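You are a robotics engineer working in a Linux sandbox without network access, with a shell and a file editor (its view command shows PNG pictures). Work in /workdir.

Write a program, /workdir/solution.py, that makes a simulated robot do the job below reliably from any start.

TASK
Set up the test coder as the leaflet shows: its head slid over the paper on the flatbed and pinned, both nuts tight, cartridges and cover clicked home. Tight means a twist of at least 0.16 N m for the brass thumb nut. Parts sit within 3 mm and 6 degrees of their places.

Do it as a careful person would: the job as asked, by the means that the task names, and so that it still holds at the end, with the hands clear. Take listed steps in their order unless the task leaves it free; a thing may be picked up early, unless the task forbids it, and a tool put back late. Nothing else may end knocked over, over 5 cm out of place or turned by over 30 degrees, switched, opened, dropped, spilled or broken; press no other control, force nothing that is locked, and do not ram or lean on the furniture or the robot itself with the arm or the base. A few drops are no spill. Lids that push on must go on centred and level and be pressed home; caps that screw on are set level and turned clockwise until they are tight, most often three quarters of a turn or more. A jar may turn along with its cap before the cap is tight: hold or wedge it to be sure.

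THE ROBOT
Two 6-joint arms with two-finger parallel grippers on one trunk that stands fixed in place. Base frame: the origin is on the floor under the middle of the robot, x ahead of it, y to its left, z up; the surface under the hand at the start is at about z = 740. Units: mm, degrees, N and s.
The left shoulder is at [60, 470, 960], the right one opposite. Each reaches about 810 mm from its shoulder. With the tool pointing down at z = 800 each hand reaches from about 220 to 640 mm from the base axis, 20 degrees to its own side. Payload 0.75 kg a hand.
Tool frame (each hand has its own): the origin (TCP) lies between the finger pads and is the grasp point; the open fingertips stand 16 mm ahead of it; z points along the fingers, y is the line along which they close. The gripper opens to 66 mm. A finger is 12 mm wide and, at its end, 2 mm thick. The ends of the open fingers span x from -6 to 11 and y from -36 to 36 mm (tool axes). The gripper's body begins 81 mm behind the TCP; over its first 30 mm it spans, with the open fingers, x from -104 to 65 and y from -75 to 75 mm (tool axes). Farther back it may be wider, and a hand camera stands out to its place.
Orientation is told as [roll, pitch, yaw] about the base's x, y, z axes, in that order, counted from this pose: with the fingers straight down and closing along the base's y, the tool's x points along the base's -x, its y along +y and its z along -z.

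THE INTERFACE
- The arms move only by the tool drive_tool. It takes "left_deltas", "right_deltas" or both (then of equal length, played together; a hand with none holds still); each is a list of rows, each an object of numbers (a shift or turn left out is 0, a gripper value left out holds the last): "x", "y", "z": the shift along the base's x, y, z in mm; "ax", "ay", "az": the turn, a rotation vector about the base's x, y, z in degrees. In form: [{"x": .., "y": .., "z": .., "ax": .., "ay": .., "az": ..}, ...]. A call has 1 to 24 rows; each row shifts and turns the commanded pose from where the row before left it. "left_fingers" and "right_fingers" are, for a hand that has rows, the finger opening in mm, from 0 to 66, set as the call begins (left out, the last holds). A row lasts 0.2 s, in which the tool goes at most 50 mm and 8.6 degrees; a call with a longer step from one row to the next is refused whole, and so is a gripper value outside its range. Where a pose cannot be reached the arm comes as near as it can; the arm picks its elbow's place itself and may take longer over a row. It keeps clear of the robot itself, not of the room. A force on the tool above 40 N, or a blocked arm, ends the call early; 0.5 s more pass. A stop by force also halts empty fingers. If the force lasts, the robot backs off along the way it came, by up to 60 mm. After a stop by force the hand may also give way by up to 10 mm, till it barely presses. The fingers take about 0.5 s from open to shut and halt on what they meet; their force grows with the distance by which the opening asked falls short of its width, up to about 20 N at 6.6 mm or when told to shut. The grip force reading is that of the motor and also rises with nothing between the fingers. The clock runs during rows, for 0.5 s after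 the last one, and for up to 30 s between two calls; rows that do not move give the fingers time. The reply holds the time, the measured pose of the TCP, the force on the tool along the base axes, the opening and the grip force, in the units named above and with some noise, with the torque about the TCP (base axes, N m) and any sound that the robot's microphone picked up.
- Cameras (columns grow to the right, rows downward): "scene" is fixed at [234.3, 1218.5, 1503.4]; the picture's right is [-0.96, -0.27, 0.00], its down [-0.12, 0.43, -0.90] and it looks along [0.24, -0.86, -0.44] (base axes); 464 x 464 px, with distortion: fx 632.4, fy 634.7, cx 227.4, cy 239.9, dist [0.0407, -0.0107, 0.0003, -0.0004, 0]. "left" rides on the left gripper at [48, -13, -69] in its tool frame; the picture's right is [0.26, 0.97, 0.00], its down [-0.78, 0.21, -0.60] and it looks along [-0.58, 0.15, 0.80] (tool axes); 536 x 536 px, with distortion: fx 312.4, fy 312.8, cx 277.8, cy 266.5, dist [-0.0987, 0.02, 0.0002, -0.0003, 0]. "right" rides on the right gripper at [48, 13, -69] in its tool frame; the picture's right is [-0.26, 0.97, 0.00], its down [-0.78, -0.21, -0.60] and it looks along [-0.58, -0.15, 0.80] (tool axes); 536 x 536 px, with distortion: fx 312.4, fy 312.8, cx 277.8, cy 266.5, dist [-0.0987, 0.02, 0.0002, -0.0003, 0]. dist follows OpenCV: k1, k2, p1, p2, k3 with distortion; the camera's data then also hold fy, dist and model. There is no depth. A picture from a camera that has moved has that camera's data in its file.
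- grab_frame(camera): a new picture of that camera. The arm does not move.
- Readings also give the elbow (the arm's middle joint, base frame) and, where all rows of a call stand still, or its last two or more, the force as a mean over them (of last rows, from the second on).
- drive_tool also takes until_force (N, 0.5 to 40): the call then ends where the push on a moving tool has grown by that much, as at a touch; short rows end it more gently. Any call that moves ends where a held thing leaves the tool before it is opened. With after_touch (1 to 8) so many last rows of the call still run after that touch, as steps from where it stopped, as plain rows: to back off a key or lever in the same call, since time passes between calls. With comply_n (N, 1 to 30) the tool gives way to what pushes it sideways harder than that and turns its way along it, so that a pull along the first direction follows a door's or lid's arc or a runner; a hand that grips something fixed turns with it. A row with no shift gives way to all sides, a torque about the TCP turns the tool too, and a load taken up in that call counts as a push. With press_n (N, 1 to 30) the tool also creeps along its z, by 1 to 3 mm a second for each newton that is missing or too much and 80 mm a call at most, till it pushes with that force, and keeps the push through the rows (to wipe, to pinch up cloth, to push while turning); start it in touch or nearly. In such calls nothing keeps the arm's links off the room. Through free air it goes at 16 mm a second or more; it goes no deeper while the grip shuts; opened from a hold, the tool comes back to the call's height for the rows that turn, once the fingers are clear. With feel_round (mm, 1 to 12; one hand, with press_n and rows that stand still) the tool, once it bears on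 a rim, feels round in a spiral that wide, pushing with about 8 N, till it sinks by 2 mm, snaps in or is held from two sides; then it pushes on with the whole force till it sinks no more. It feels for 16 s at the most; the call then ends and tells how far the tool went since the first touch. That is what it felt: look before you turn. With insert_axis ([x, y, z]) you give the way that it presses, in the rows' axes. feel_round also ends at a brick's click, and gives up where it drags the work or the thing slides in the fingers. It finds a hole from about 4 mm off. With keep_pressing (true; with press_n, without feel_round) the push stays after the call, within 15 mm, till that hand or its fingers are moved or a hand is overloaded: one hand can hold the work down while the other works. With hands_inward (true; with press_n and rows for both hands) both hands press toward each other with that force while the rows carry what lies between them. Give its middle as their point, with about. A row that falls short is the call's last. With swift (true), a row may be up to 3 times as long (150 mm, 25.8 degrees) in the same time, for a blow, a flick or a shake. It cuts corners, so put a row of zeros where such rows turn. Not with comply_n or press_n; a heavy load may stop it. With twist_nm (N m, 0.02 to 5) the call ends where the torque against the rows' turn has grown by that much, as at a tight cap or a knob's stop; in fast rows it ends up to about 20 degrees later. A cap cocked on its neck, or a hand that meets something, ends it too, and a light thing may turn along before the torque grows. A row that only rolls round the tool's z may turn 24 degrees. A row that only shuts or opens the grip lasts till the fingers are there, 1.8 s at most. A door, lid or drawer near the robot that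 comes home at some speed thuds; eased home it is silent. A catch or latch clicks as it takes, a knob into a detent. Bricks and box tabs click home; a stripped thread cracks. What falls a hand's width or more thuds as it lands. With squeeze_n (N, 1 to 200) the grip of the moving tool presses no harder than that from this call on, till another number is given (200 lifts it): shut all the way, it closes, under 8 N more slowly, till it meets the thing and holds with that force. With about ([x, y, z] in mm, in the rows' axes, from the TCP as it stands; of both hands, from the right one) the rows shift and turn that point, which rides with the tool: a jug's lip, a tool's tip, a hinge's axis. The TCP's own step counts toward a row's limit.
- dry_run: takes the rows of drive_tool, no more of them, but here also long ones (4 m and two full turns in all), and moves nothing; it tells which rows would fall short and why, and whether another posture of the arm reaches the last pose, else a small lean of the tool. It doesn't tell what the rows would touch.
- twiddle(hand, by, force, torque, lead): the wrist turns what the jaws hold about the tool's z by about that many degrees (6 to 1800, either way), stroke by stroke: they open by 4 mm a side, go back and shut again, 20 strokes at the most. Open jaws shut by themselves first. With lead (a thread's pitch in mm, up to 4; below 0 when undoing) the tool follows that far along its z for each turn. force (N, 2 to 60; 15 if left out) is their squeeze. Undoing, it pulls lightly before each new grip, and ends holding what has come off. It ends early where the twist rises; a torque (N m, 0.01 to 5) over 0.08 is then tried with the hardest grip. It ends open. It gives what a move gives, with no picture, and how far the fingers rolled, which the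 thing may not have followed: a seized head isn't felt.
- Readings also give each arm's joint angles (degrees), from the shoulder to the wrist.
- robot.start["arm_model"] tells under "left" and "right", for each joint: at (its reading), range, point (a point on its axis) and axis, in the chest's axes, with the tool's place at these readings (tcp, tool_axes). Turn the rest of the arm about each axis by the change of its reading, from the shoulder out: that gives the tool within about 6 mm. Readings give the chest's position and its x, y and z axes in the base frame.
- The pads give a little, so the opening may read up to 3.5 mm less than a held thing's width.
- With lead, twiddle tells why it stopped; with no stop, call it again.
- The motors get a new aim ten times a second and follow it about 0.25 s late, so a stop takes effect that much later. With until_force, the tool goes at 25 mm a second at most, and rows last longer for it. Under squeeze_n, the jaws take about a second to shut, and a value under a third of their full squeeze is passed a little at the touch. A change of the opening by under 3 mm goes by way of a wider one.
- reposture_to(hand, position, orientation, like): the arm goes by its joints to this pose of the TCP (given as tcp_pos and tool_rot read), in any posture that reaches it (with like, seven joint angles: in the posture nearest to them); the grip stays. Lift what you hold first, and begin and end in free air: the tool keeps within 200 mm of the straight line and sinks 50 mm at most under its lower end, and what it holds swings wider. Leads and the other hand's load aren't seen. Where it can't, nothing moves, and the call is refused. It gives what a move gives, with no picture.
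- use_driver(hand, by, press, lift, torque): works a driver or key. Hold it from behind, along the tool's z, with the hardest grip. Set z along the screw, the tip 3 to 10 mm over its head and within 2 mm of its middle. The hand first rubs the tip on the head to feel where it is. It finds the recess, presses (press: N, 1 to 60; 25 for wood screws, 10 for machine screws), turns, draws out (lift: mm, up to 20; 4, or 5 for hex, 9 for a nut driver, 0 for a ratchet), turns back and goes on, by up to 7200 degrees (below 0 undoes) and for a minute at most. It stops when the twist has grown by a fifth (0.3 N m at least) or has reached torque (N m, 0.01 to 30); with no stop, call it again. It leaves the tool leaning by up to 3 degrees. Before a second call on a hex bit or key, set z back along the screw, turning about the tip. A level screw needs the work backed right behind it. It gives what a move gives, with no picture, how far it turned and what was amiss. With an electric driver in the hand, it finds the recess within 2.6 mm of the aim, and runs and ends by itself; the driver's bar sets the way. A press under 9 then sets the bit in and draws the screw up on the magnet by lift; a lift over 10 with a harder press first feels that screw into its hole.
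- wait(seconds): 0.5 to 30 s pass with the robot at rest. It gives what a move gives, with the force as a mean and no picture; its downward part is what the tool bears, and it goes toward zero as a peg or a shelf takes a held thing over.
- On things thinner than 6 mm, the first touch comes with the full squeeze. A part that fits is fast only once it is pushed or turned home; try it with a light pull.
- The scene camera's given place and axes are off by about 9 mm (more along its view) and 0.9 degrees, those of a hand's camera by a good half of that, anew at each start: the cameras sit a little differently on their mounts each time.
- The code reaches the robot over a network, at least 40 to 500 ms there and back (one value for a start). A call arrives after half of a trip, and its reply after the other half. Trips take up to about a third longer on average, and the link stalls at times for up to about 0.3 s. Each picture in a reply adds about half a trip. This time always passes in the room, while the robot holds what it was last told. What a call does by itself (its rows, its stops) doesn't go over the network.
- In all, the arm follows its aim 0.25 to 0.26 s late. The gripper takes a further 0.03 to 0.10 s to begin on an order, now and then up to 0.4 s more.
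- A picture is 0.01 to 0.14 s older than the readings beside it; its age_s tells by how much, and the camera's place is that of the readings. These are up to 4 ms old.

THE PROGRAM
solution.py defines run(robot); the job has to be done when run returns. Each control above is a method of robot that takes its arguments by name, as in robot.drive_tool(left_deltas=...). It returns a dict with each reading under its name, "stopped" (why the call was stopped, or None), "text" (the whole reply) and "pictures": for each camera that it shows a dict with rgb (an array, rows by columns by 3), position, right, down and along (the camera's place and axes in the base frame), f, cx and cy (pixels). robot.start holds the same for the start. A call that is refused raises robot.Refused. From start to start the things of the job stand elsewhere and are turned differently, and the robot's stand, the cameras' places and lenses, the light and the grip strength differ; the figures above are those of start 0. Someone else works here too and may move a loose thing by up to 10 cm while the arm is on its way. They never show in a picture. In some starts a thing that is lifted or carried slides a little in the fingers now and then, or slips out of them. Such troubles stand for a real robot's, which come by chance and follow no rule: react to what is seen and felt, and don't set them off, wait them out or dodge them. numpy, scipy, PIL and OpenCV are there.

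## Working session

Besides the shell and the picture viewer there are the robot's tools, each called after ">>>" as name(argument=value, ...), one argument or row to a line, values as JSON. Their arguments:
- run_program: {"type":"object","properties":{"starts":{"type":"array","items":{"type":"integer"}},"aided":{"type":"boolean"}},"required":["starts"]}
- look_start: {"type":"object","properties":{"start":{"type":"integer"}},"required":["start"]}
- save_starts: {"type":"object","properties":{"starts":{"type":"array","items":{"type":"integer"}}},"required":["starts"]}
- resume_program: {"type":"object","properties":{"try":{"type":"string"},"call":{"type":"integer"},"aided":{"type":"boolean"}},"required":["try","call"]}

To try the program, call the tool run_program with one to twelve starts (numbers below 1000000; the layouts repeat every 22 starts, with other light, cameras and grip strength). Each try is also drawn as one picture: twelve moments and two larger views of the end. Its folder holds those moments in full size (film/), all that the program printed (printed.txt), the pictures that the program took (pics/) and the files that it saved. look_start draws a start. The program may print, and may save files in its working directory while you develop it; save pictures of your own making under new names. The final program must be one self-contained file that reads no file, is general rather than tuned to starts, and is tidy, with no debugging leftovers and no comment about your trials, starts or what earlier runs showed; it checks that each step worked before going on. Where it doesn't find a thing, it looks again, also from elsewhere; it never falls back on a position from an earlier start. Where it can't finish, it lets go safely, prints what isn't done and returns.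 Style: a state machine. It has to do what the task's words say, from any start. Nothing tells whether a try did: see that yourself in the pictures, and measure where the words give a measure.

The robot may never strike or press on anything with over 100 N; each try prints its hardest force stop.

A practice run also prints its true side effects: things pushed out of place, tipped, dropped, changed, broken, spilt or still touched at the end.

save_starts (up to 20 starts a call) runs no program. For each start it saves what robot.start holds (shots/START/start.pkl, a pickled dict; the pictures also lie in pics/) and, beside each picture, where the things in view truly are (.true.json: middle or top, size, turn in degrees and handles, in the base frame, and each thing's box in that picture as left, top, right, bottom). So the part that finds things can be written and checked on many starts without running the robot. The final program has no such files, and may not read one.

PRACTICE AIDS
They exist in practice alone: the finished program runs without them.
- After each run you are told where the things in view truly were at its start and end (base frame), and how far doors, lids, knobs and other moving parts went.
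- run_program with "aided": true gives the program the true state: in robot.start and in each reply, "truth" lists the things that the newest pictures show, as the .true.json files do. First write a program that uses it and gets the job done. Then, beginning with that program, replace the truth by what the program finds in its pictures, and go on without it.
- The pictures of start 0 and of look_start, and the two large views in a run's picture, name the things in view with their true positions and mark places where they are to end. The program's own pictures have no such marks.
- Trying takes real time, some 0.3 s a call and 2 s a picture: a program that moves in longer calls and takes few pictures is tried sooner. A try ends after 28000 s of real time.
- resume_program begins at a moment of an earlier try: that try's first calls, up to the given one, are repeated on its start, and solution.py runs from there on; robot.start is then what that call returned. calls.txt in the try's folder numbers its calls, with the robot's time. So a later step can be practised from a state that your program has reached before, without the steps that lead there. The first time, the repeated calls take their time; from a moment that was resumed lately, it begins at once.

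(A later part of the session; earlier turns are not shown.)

View /workdir/view/a.png

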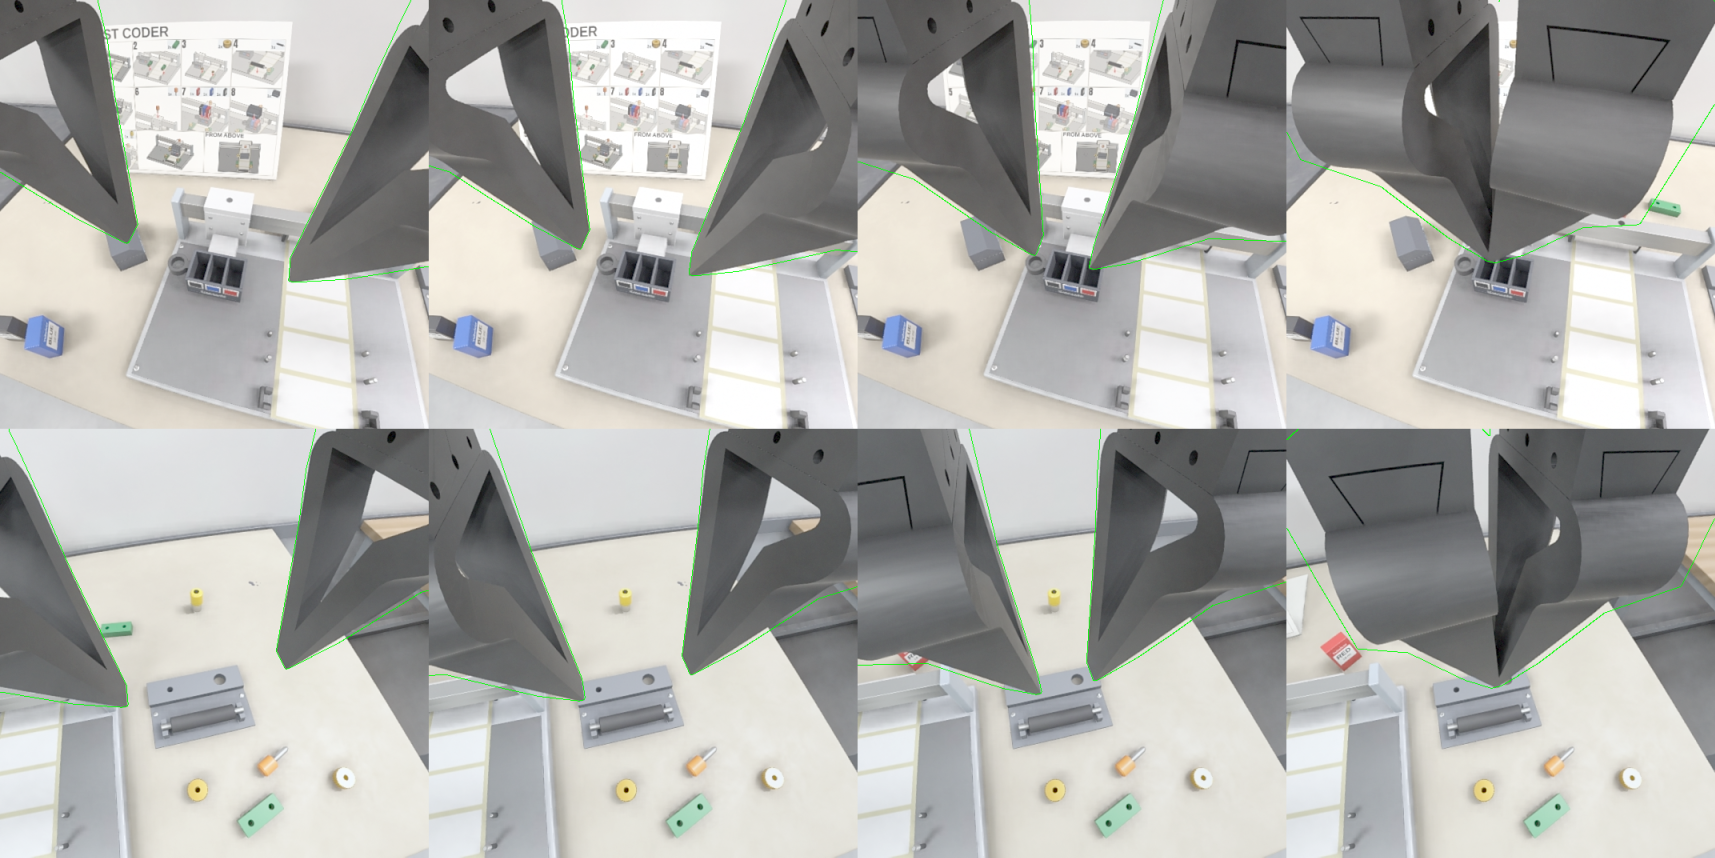

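```bash
cd /workdir; ls; ls src dev tools runs; wc -l src/* dev/*.py tools/*.py
```

```text
dev
pics
runs
shots
solution.py
src
start0
tools
view
dev:
base0.py
cal1.pkl
kin0.py
logs.py
pfit.py
pmodel.py
recorder.py

runs:
002_start1
004_start20
005_start20
006_start20
007_start20
008_start10
008_start2
008_start7
008_start9

src:
p1_geometry.py
p2_vision.py
p3_gripper.py

tools:
ba.py
cal1.py
fing.py
fing2.py
layouts.py
sheet.py
t1.py
zoom.py
  207 src/p1_geometry.py
  187 src/p2_vision.py
   58 src/p3_gripper.py
   20 dev/base0.py
   24 dev/kin0.py
   10 dev/logs.py
   37 dev/pfit.py
   51 dev/pmodel.py
   12 dev/recorder.py
   52 tools/ba.py
   36 tools/cal1.py
   30 tools/fing.py
   45 tools/fing2.py
   19 tools/layouts.py
   11 tools/sheet.py
   16 tools/t1.py
   15 tools/zoom.py
  830 total
```

```bash
cd /workdir; cat src/p1_geometry.py src/p2_vision.py
```

```text
import itertools

import cv2
import numpy as np
from scipy.spatial import ConvexHull
from scipy.spatial.transform import Rotation

# ---------------------------------------------------------------------------------------------
# Geometry. Poses are 4 x 4 matrices; lengths are in mm and angles in degrees.
# ---------------------------------------------------------------------------------------------

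EX, EY, EZ = np.eye(3)
RAD = np.pi / 180


def unit(v):
    v = np.asarray(v, float)
    return v / np.maximum(np.linalg.norm(v, axis=-1, keepdims=True), 1e-12)


def turn(vector):
    """Rotation matrix of a rotation vector."""
    return cv2.Rodrigues(np.asarray(vector, float) * RAD)[0]


def turn_of(R):
    """Rotation vector of a rotation matrix."""
    return Rotation.from_matrix(R[:3, :3]).as_rotvec(degrees=True)


def pose(p=(0, 0, 0), R=None):
    T = np.eye(4)
    T[:3, 3] = p
    if R is not None:
        T[:3, :3] = R
    return T


def spin(angle, axis=EZ):
    return pose(R=turn(angle * axis))


def inverse(T):
    return pose(-T[:3, :3].T @ T[:3, 3], T[:3, :3].T)


def apply(T, X):
    return np.asarray(X, float) @ T[:3, :3].T + T[:3, 3]


def shifted(T, d):
    """The pose T moved by d along the outer axes."""
    return pose(T[:3, 3] + d, T[:3, :3])


def from_vector(v):
    return pose(v[:3], turn(v[3:]))


def to_vector(T):
    return np.r_[T[:3, 3], turn_of(T)]


def difference(A, B):
    """Shift and turn, along the outer axes, that take the pose B to the pose A."""
    return np.r_[A[:3, 3] - B[:3, 3], turn_of(A[:3, :3] @ B[:3, :3].T)]


def displaced(T, d):
    return pose(T[:3, 3] + d[:3], turn(d[3:]) @ T[:3, :3])


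def angle_between(a, b):
    return np.arccos(np.clip(unit(a) @ unit(b), -1, 1)) / RAD


def turn_onto(a, b):
    """The least rotation that takes the direction a to the direction b."""
    return turn(unit(np.cross(a, b)) * angle_between(a, b))


def rectangle(x0, x1, y0, y1):
    return np.array([(x0, y0), (x1, y0), (x1, y1), (x0, y1)], float)


def circle(x, y, r, sides=32):
    a = np.arange(sides) * 2 * np.pi / sides
    return np.c_[x + r * np.cos(a), y + r * np.sin(a)]


class Shape:
    """Convex solids, with points along the edges that a camera may see of them.

    An edge point is a row of: place, tangent, the normals of the two faces that meet there, the
    way out of the thing, a colour key (inside less outside; zero for any contrast), the weight as
    an outline and the weight as a crease.
    """

    PLACE, TANGENT, FACE_A, FACE_B, OUT, KEY = (slice(k, k + 3) for k in range(0, 18, 3))
    OUTLINE, CREASE = 18, 19

    def __init__(self, step=3.0):
        self.step = step
        self.edges = np.zeros((0, 20))
        self.solids = []
        self.corners = []

    def line(self, a, b, face_a, face_b, out, key, outline, crease, frame):
        a, b = np.asarray(a, float), np.asarray(b, float)
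        count = max(1, int(np.linalg.norm(b - a) / self.step + 0.5))
        places = a + np.outer((np.arange(count) + 0.5) / count, b - a)
        ways = np.array([unit(b - a), face_a, face_b, unit(out)]) @ frame[:3, :3].T
        rest = np.r_[ways.ravel(), key, outline, crease]
        self.edges = np.vstack([self.edges, np.c_[apply(frame, places), np.tile(rest, (count, 1))]])

    def prism(self, outline, z0, z1, key=(0, 0, 0), weight=1.0, crease=0.6, foot=1.0, head=1.0,
              frame=np.eye(4)):
        """A solid over a convex counter-clockwise outline; one of many sides counts as round."""
        outline = np.asarray(outline, float)
        ahead = np.roll(outline, -1, 0)
        normals = unit(np.c_[(ahead - outline)[:, ::-1] * (1, -1), np.zeros(len(outline))])
        is_round = len(outline) > 12
        for a, b, n, before in zip(outline, ahead, normals, np.roll(normals, 1, 0)):
            for z, cap, share in ((z0, -EZ, foot), (z1, EZ, head)):
                if weight * share:
                    self.line((*a, z), (*b, z), n, cap, n + cap, key, weight * share, crease * share, frame)
            if weight:
                self.line((*a, z0), (*a, z1), n, before, n + before, key, weight,
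                          0 if is_round else crease, frame)
        keep = slice(None, None, max(1, len(outline) // 12) if is_round else 1)
        planes = np.c_[normals, -(normals[:, :2] * outline).sum(1)][keep]
        planes = np.vstack([planes, (0, 0, -1, z0), (0, 0, 1, -z1)])
        self.solids.append(planes @ inverse(frame))
        self.corners.append(apply(frame, [(*p, z) for p in outline[keep] for z in (z0, z1)]))
        return self

    def box(self, x0, x1, y0, y1, z0, z1, **style):
        return self.prism(rectangle(x0, x1, y0, y1), z0, z1, **style)

    def cylinder(self, x, y, r, z0, z1, **style):
        return self.prism(circle(x, y, r, 32 if r > 5 else 16), z0, z1, **style)

    def hull(self, points):
        """A solid round these points, with no edges to look for."""
        points = np.asarray(points, float)
        self.solids.append(np.unique(ConvexHull(points).equations.round(5), axis=0))
        self.corners.append(points)
        return self

    def patch(self, outline, z, key=(0, 0, 0), weight=1.0, sides=None, frame=np.eye(4)):
        """A flat mark on a face whose normal is the frame's z."""
        for k, (a, b) in enumerate(zip(outline, np.roll(outline, -1, 0))):
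            if sides is None or k in sides:
                out = (b[1] - a[1], a[0] - b[0], 0)
                self.line((*a, z), (*b, z), EZ, EZ, out, key, weight, weight, frame)
        return self

    def hole(self, x, y, r, z, weight=1.5, frame=np.eye(4)):
        return self.patch(circle(x, y, r, 16 if r < 6 else 28), z, DARK, weight, frame=frame)

    def at(self, T):
        moved = Shape(self.step)
        moved.edges = self.edges.copy()
        moved.edges[:, :15] = (self.edges[:, :15].reshape(-1, 3) @ T[:3, :3].T).reshape(-1, 15)
        moved.edges[:, self.PLACE] += T[:3, 3]
        back = inverse(T)
        moved.solids = [planes @ back for planes in self.solids]
        moved.corners = [apply(T, c) for c in self.corners]
        return moved

    def __add__(self, other):
        both = Shape(self.step)
        both.edges = np.vstack([self.edges, other.edges])
        both.solids = self.solids + other.solids
        both.corners = self.corners + other.corners
        return both


DARK = (-0.58, -0.58, -0.58)
BRIGHT = (0.58, 0.58, 0.58)


def stacked(solids):
    return np.vstack(solids), np.cumsum([0] + [len(s) for s in solids[:-1]])


def hidden(eye, X, solids, skin=0.4):
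    """Which of the points X a solid hides from the eye."""
    if not solids or not len(X):
        return np.zeros(len(X), bool)
    planes, starts = stacked(solids)
    planes = planes.astype(np.float32)
    near = (planes[:, :3] @ eye + planes[:, 3] + skin).astype(np.float32)[:, None]
    far = planes[:, :3] @ X.T.astype(np.float32) + (planes[:, 3:] + skin)
    with np.errstate(divide="ignore", invalid="ignore"):
        t = near / (near - far)
    enter = np.where(near > 0, np.where(far >= 0, 2, t), 0)
    leave = np.where((near <= 0) & (far > 0), t, 1)
    return (np.maximum.reduceat(enter, starts) < np.minimum.reduceat(leave, starts)).any(0)


def clearance(X, solids):
    """How far, at the least, each of the points X lies from the solids (below zero: inside)."""
    if not solids:
        return np.full(len(X), 1e3)
    planes, starts = stacked(solids)
    return np.maximum.reduceat(planes[:, :3] @ X.T + planes[:, 3:], starts).min(0)
from p1_geometry import *  # local
# ---------------------------------------------------------------------------------------------
# Pictures, and fitting shapes to the edges in them.
# ---------------------------------------------------------------------------------------------


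class View:
    """One picture of a hand camera. `pose` is the best estimate of where it was taken from."""

    def __init__(self, picture):
        self.rgb = np.ascontiguousarray(picture["rgb"][:, :, :3])
        self.size = np.array(self.rgb.shape[1::-1])
        self.focal = np.array([picture["f"], picture.get("fy", picture["f"])], float)
        self.centre = np.array([picture["cx"], picture["cy"]], float)
        self.dist = np.array(picture.get("dist", np.zeros(5)), float)
        axes = np.array([picture["right"], picture["down"], picture["along"]], float).T
        self.told = pose(picture["position"], Rotation.from_matrix(axes).as_matrix())
        self.pose = self.told
        self.tones = np.log(cv2.GaussianBlur(self.rgb.astype(np.float32), (0, 0), 0.7) + 25)
        self.blind = np.zeros(self.rgb.shape[:2], bool)

    @property
    def eye(self):
        return self.pose[:3, 3]

    def project(self, X):
        """Pixels of the points X; those far outside the field of view come to lie off the picture."""
        Y = (np.asarray(X, float) - self.eye) @ self.pose[:3, :3]
        depth = np.maximum(Y[..., 2], 1e-3)
        x, y = Y[..., 0] / depth, Y[..., 1] / depth
        r2 = np.minimum(x * x + y * y, 3.0)
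        k1, k2, p1, p2, k3 = self.dist
        radial = 1 + r2 * (k1 + r2 * (k2 + r2 * k3))
        u = x * radial + 2 * p1 * x * y + p2 * (r2 + 2 * x * x)
        v = y * radial + p1 * (r2 + 2 * y * y) + 2 * p2 * x * y
        return np.clip(np.stack([u, v], -1) * self.focal + self.centre, -5000, 5000)

    def rays(self, pixels):
        K = np.array([[self.focal[0], 0, self.centre[0]], [0, self.focal[1], self.centre[1]], [0, 0, 1]])
        flat = cv2.undistortPoints(np.asarray(pixels, float).reshape(-1, 1, 2), K, self.dist)[:, 0]
        return unit(np.c_[flat, np.ones(len(flat))]) @ self.pose[:3, :3].T

    def on_level(self, pixels, z):
        """Where the rays through these pixels meet the level z."""
        rays = self.rays(pixels)
        return self.eye + rays * ((z - self.eye[2]) / np.minimum(rays[:, 2], -1e-3))[:, None]

    def shows(self, pixels, border=3):
        inside = ((pixels > border) & (pixels < self.size - 1 - border)).all(-1)
        cell = np.clip(pixels + 0.5, 0, self.size - 1).astype(int)
        return inside & ~self.blind[cell[..., 1], cell[..., 0]]

    def outline_mask(self, shape):
        """The pixels that the shape covers."""
        mask = np.zeros(self.rgb.shape[:2], np.uint8)
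        for corners in shape.corners:
            points = (corners[:, None] + corners).reshape(-1, 3) / 2
            points = points[(points - self.eye) @ self.pose[:3, 2] > 2]
            if len(points) > 2:
                hull = cv2.convexHull(np.round(self.project(points) * 8).astype(np.int32))
                cv2.fillConvexPoly(mask, hull, 1, shift=3)
        return mask.astype(bool)

    def sample(self, image, pixels):
        pixels = pixels.astype(np.float32)
        return cv2.remap(image, pixels[..., 0], pixels[..., 1], cv2.INTER_LINEAR,
                         borderMode=cv2.BORDER_REPLICATE)


class Trace:
    """The edge points of a placed shape that a view should show."""

    def __init__(self, view, shape, others=()):
        edges = shape.edges
        to_eye = unit(view.eye - edges[:, Shape.PLACE])
        facing_a = (edges[:, Shape.FACE_A] * to_eye).sum(1)
        facing_b = (edges[:, Shape.FACE_B] * to_eye).sum(1)
        outline = (facing_a > 0) != (facing_b > 0)
        weight = np.where(outline, edges[:, Shape.OUTLINE], edges[:, Shape.CREASE])
        weight = weight * (outline | (np.minimum(facing_a, facing_b) > 0.1))
        pixels = view.project(edges[:, Shape.PLACE])
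        index = np.flatnonzero((weight > 0) & view.shows(pixels))
        index = index[~hidden(view.eye, edges[index, Shape.PLACE], shape.solids + list(others))]
        edges, pixels = edges[index], pixels[index]
        places = edges[:, Shape.PLACE]
        along = view.project(places + 0.1 * edges[:, Shape.TANGENT]) - pixels
        across = unit(along)[:, ::-1] * (1, -1)
        outward = ((view.project(places + 0.1 * edges[:, Shape.OUT]) - pixels) * across).sum(1)
        is_patch = (edges[:, Shape.FACE_A] * edges[:, Shape.FACE_B]).sum(1) > 0.999
        self.view, self.index, self.places, self.pixels = view, index, places, pixels
        self.across = across * np.where(outward < 0, -1, 1)[:, None]
        self.outline = outline[index]
        self.key = edges[:, Shape.KEY] * (self.outline | is_patch)[:, None]
        self.weight = weight[index] * np.minimum(1, np.linalg.norm(along, axis=1) * 10 * shape.step / 3)

    def contrast(self, reach):
        """Strength of the edge that each point stands for, at whole pixels across it."""
        offsets = np.arange(-reach - 1, reach + 2)
        line = self.pixels[:, None] + offsets[:, None] * self.across[:, None]
        side = self.across[:, None, ::-1] * (1.2, -1.2)
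        tones = sum(self.view.sample(self.view.tones, line + k * side) for k in (-1, 0, 1)) / 3
        fall = (tones[:, :-2] - tones[:, 2:]) / 2
        keyed = np.maximum((fall * self.key[:, None]).sum(2), 0)
        strength = np.where(self.key.any(1)[:, None], keyed, np.linalg.norm(fall, axis=2))
        return strength * self.view.shows(line[:, 1:-1], 1)

    def search(self, reach, least=0.02):
        """For each point the offset of the likeliest edge within reach, and the trust in it."""
        strength = self.contrast(reach + 1)
        left, mid, right = strength[:, :-2], strength[:, 1:-1], strength[:, 2:]
        peak = (mid >= left) & (mid > right) & (mid > least)
        offsets = np.arange(-reach, reach + 1)
        merit = peak * np.sqrt(np.minimum(mid, 0.3)) * np.exp(-0.5 * (offsets / (0.7 * reach)) ** 2)
        best = merit.argmax(1)
        rows = np.arange(len(best))
        a, b, c = left[rows, best], mid[rows, best], right[rows, best]
        fine = np.clip(0.5 * (a - c) / np.minimum(a - 2 * b + c, -1e-9), -0.5, 0.5)
        return offsets[best] + fine, peak[rows, best] * np.minimum(1, b / (3 * least))

    def slopes(self, frame):
        """How each point moves across its edge when the shape shifts or turns in this frame."""
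        moves = np.stack([self.view.project(self.places + 0.05 * axis) - self.pixels
                          for axis in frame[:3, :3].T], 1) / 0.05
        by_shift = (moves * self.across[:, None]).sum(2)
        return np.c_[by_shift, np.cross(apply(inverse(frame), self.places), by_shift) * RAD]


class Fit:
    """A fitted pose, its covariance, the share of expected edges found and how many were expected."""

    def __init__(self, T, covariance, share, expected):
        self.pose, self.covariance, self.share, self.expected = T, covariance, share, expected


def fit_shape(views, shape, guess, spread, reaches=(8, 5, 3, 2), frame=None, others=(), prior=None):
    """Moves the shape from the guess until its edges lie on those in the views.

    `spread` tells how far it may shift and turn, along the axes and about the origin of `frame`,
    from the pose `prior` (the guess, unless given). A list of shapes gives one for each view.
    """
    shapes = shape if isinstance(shape, list) else [shape] * len(views)
    prior = guess if prior is None else prior
    frame = prior if frame is None else frame
    stiffness = np.diag(1 / np.square(np.asarray(spread, float)))
    offset = to_vector(inverse(frame) @ guess @ inverse(prior) @ frame)
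    T, normal, share, expected = guess, stiffness, 0.0, 0.0
    for reach in reaches:
        traces = [Trace(view, each.at(T), others) for view, each in zip(views, shapes)]
        traces = [t for t in traces if len(t.index)]
        if not traces:
            return Fit(T, np.linalg.inv(stiffness), 0.0, 0.0)
        found = [t.search(reach) for t in traces]
        gaps, trust = (np.concatenate(column) for column in zip(*found))
        weight = np.concatenate([t.weight for t in traces])
        J = np.vstack([t.slopes(pose(apply(frame, offset[:3]), frame[:3, :3])) for t in traces])
        step = np.zeros(6)
        for width in np.geomspace(reach, max(0.6, reach / 4), 5):
            w = weight * trust / (1 + ((gaps - J @ step) / width) ** 2) ** 2 / (1.5 + reach / 4) ** 2
            normal = J.T @ (J * w[:, None]) + stiffness
            step = np.linalg.solve(normal, J.T @ (w * gaps) - stiffness @ offset)
        offset = to_vector(displaced(from_vector(offset), step))
        T = frame @ from_vector(offset) @ inverse(frame) @ prior
        expected = weight.sum()
        share = (weight * trust * np.exp(-0.5 * ((gaps - J @ step) / 1.2) ** 2)).sum() / max(expected, 1e-6)
    return Fit(T, np.linalg.inv(normal), share, expected)


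def best_moves(trace, frame, moves, count, reach=40, blur=2.0):
    """Of many small moves of a shape (rows of shift and turn), those that meet the most edges."""
    keep = np.flatnonzero(trace.weight > 0.2)[::max(1, len(trace.index) // 400)]
    strength = np.minimum(trace.contrast(reach)[keep] / 0.08, 1).astype(np.float32)
    strength = cv2.GaussianBlur(strength, (int(4 * blur) | 1, 1), blur)
    strength = np.pad(strength - strength.mean(1, keepdims=True), ((0, 0), (1, 1)))
    cells = np.rint(moves.astype(np.float32) @ trace.slopes(frame)[keep].T.astype(np.float32))
    cells = np.clip(cells + reach + 1, 0, 2 * reach + 2).astype(np.int32)
    merit = strength[np.arange(len(keep)), cells] @ trace.weight[keep]
    chosen = []
    for k in np.argsort(-merit)[:400]:
        if all(np.abs(cells[k] - cells[j]).mean() > 2 * blur for j in chosen):
            chosen.append(k)
            if len(chosen) == count:
                break
    return moves[chosen], merit[chosen]


def grid(*axes):
    return np.array(list(itertools.product(*axes)), float)
```

```bash
cd /workdir; cat src/p3_gripper.py dev/kin0.py dev/recorder.py dev/logs.py dev/base0.py
```

```text
from p2_vision import *  # local
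# ---------------------------------------------------------------------------------------------
# The gripper, in its tool frame.
# ---------------------------------------------------------------------------------------------

OPEN = 66.0
TIP = np.array([2.5, 0.0, 16.0])

# Sections through a finger: z, the span in x, and the span in y beyond half the opening.
FINGER_SECTIONS = ((16.0, -2.0, 7.5, 0.0, 2.0), (-5.0, -9.7, 13.0, 2.1, 12.0), (-32.0, -19.5, 18.5, 4.8, 23.0),
                   (-48.0, -25.5, 28.5, 6.0, 26.0), (-68.0, -26.0, 24.0, 6.0, 27.0))
# Boxes round the rest of the hand: the spans in x, y and z.
HAND_BOXES = ((-24, 24, -75, 75, -125, -68), (30, 66, -28, 28, -96, -64), (-116, -24, -32, 32, -165, -95),
              (-34, 34, -34, 34, -235, -125))


def finger_solids(opening):
    fingers = Shape()
    for side in (1, -1):
        rings = [[(x, side * (opening / 2 + y), z) for x in (x0, x1) for y in (y0, y1)]
                 for z, x0, x1, y0, y1 in FINGER_SECTIONS]
        fingers.hull(rings[0] + rings[1] + rings[2]).hull(rings[2] + rings[3] + rings[4])
    return fingers


def finger_edges(opening):
    """The outline of the fingers as their own camera sees it."""
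    fingers = Shape(1.5)
    for side in (1, -1):
        def at(x, y, z):
            return np.array([x, side * (opening / 2 + y), z + 0.6])

        for a, b, out, weight in ((at(-2.46, 0.17, 13.56), at(-21.97, 5.62, -40), (-1, -side / 2, 0), 1),
                                  (at(-0.91, 0.01, 15.25), at(5.1, 0.1, 15.45), (0, -side, 0.3), 2),
                                  (at(7.96, 2.45, 14.27), at(15.95, 19.6, -25), (1, 0, 1), 1)):
            facing = unit((48, 0, -69) - a)
            fingers.line(a, b, facing, facing, out, DARK, weight, weight, np.eye(4))
    return fingers


def find_mount(views, openings, nominal):
    """The camera's pose in the tool frame, from where its pictures show the fingers."""
    for view in views:
        view.pose = nominal
    shapes = [finger_edges(opening) for opening in openings]
    shifts = grid(*[np.arange(-13, 13.1, 1.0)] * 3)
    merit = np.zeros(len(shifts))
    for view, shape in zip(views, shapes):
        trace = Trace(view, shape)
        grey = cv2.GaussianBlur(view.tones.mean(2), (0, 0), 2.5)
        rise = np.dstack([cv2.Sobel(grey, cv2.CV_32F, *order) / 8 for order in ((1, 0), (0, 1))])
        pixels = view.project(trace.places[::5] + shifts[:, None])
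        strength = (view.sample(rise, pixels) * trace.across[::5]).sum(2)
        merit += np.clip(strength, -0.05, 0.05) @ trace.weight[::5]
    frame = pose(nominal[:3, 3])
    fit = fit_shape(views, shapes, pose(shifts[merit.argmax()]), (5, 5, 5, 0.4, 0.4, 0.4), (8, 6, 4, 3, 2, 2),
                    frame, prior=np.eye(4))
    return inverse(fit.pose) @ nominal, fit.share
import numpy as np
from scipy.spatial.transform import Rotation as Rot
R0=np.diag([-1.,1,-1])
def rmat(rpy): return Rot.from_euler('xyz',rpy,degrees=True).as_matrix()@R0
def Rz(a): c,s=np.cos(a),np.sin(a); return np.array([[c,-s,0],[s,c,0],[0,0,1]])
def Ry(a): c,s=np.cos(a),np.sin(a); return np.array([[c,0,s],[0,1,0],[-s,0,c]])
L1,L2,L3,B=305.9,300.0,200.0,np.radians(11.27)
def fk(q,h,P=None):
    L1_,L2_,L3_,B_=P if P is not None else (L1,L2,L3,B)
    s=1 if h=='right' else -1
    q=np.radians(q); S=np.array([60,-470*s,960.])
    A=Rz(s*q[0]); E=S+A@Ry(q[1]+B_)@[0,0,L1_]
    F=A@Ry(q[1]+q[2]); W=E+F[:,2]*L2_
    R=F@Rz(s*q[3])@Ry(q[4])@Rz(s*q[5])
    return W+R[:,2]*L3_,R
def ik(p,R,h):
    s=1 if h=='right' else -1
    w=p-R[:,2]*L3-[60,-470*s,960.]
    a=np.arctan2(w[1],w[0]); r=np.hypot(w[0],w[1]); d=np.linalg.norm(w)
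    t=np.arctan2(r,w[2])
    u=t-np.arccos((L1*L1+d*d-L2*L2)/(2*L1*d)); f=t+np.arccos((L2*L2+d*d-L1*L1)/(2*L2*d))
    M=(Rz(a)@Ry(f)).T@R
    q5=np.arctan2(M[1,2],M[0,2]); q6=np.arccos(M[2,2]); q7=np.arctan2(M[2,1],-M[2,0])
    return np.degrees([s*a,u-B,f-u+B,s*q5,q6,s*q7])
# ---- development wrapper (not part of the final program) ----
import pickle, time, traceback
class Recorder:
    def __init__(s,robot):
        s._r=robot; s.start=robot.start; s.Refused=robot.Refused; s.log=[('start',{},s._strip(robot.start),0)]; s.notes=[]; s.t0=time.time()
    def _strip(s,r):
        r=dict(r); r['pictures']={c:{k:v for k,v in p.items() if k!='rgb'} for c,p in r.get('pictures',{}).items()}; return r
    def __getattr__(s,name):
        def call(**k):
            r=getattr(s._r,name)(**k); s.log.append((name,k,s._strip(r),time.time()-s.t0)); return r
        return call
    def save(s): pickle.dump((s.log,s.notes),open('log.pkl','wb'))
import pickle,glob,cv2,numpy as np,os
def load(run):
    log,notes=pickle.load(open(f'/workdir/runs/{run}/log.pkl','rb'))
    files={c:sorted(f for f in glob.glob(f'/workdir/runs/{run}/pics/*_{c}.png')) for c in('left','right','scene')}
    for name,k,r,t in log:
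        for c,p in r.get('pictures',{}).items():
            p['file']=files[c].pop(0) if files[c] else None
    return log,notes
def pic(p):
    p=dict(p); p['rgb']=cv2.imread(p['file'])[:,:,::-1].copy(); return p
import numpy as np, cv2, time, os, pickle
from scipy.spatial.transform import Rotation as Rot
R0=np.diag([-1.,1,-1])
def rmat(rpy): return Rot.from_euler('xyz',rpy,degrees=True).as_matrix()@R0
class Dev:
    def __init__(s,robot):
        s.r=robot; s.last=robot.start; s.log=[]
    def pose(s,h): return np.array(s.last[h+'_tcp_pos']),rmat(s.last[h+'_tool_rot'])
    def drive(s,h,rows,**k):
        s.last=s.r.drive_tool(**{h+'_deltas':rows},**k); return s.last
    def go(s,h,p,rpy,step=40,astep=7,**k):
        p0,Ra=s.pose(h); d=np.array(p,float)-p0
        rv=Rot.from_matrix(rmat(rpy)@Ra.T).as_rotvec(degrees=True)
        n=int(max(1,np.ceil(np.linalg.norm(d)/step),np.ceil(np.linalg.norm(rv)/astep)))
        row=dict(zip(['x','y','z','ax','ay','az'],[float(v)/n for v in [*d,*rv]]))
        while n>0:
            m=min(n,24); s.drive(h,[row]*m,**k); n-=m
        print('go',h,p,rpy,'->',s.last[h+'_tcp_pos'],s.last[h+'_tool_rot'],s.last[h+'_contact_force'],s.last['stopped'],s.last['time_s'],list(s.last.get('pictures',{})))
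    def snap(s,c):
        r=s.r.grab_frame(camera=c); return r
```

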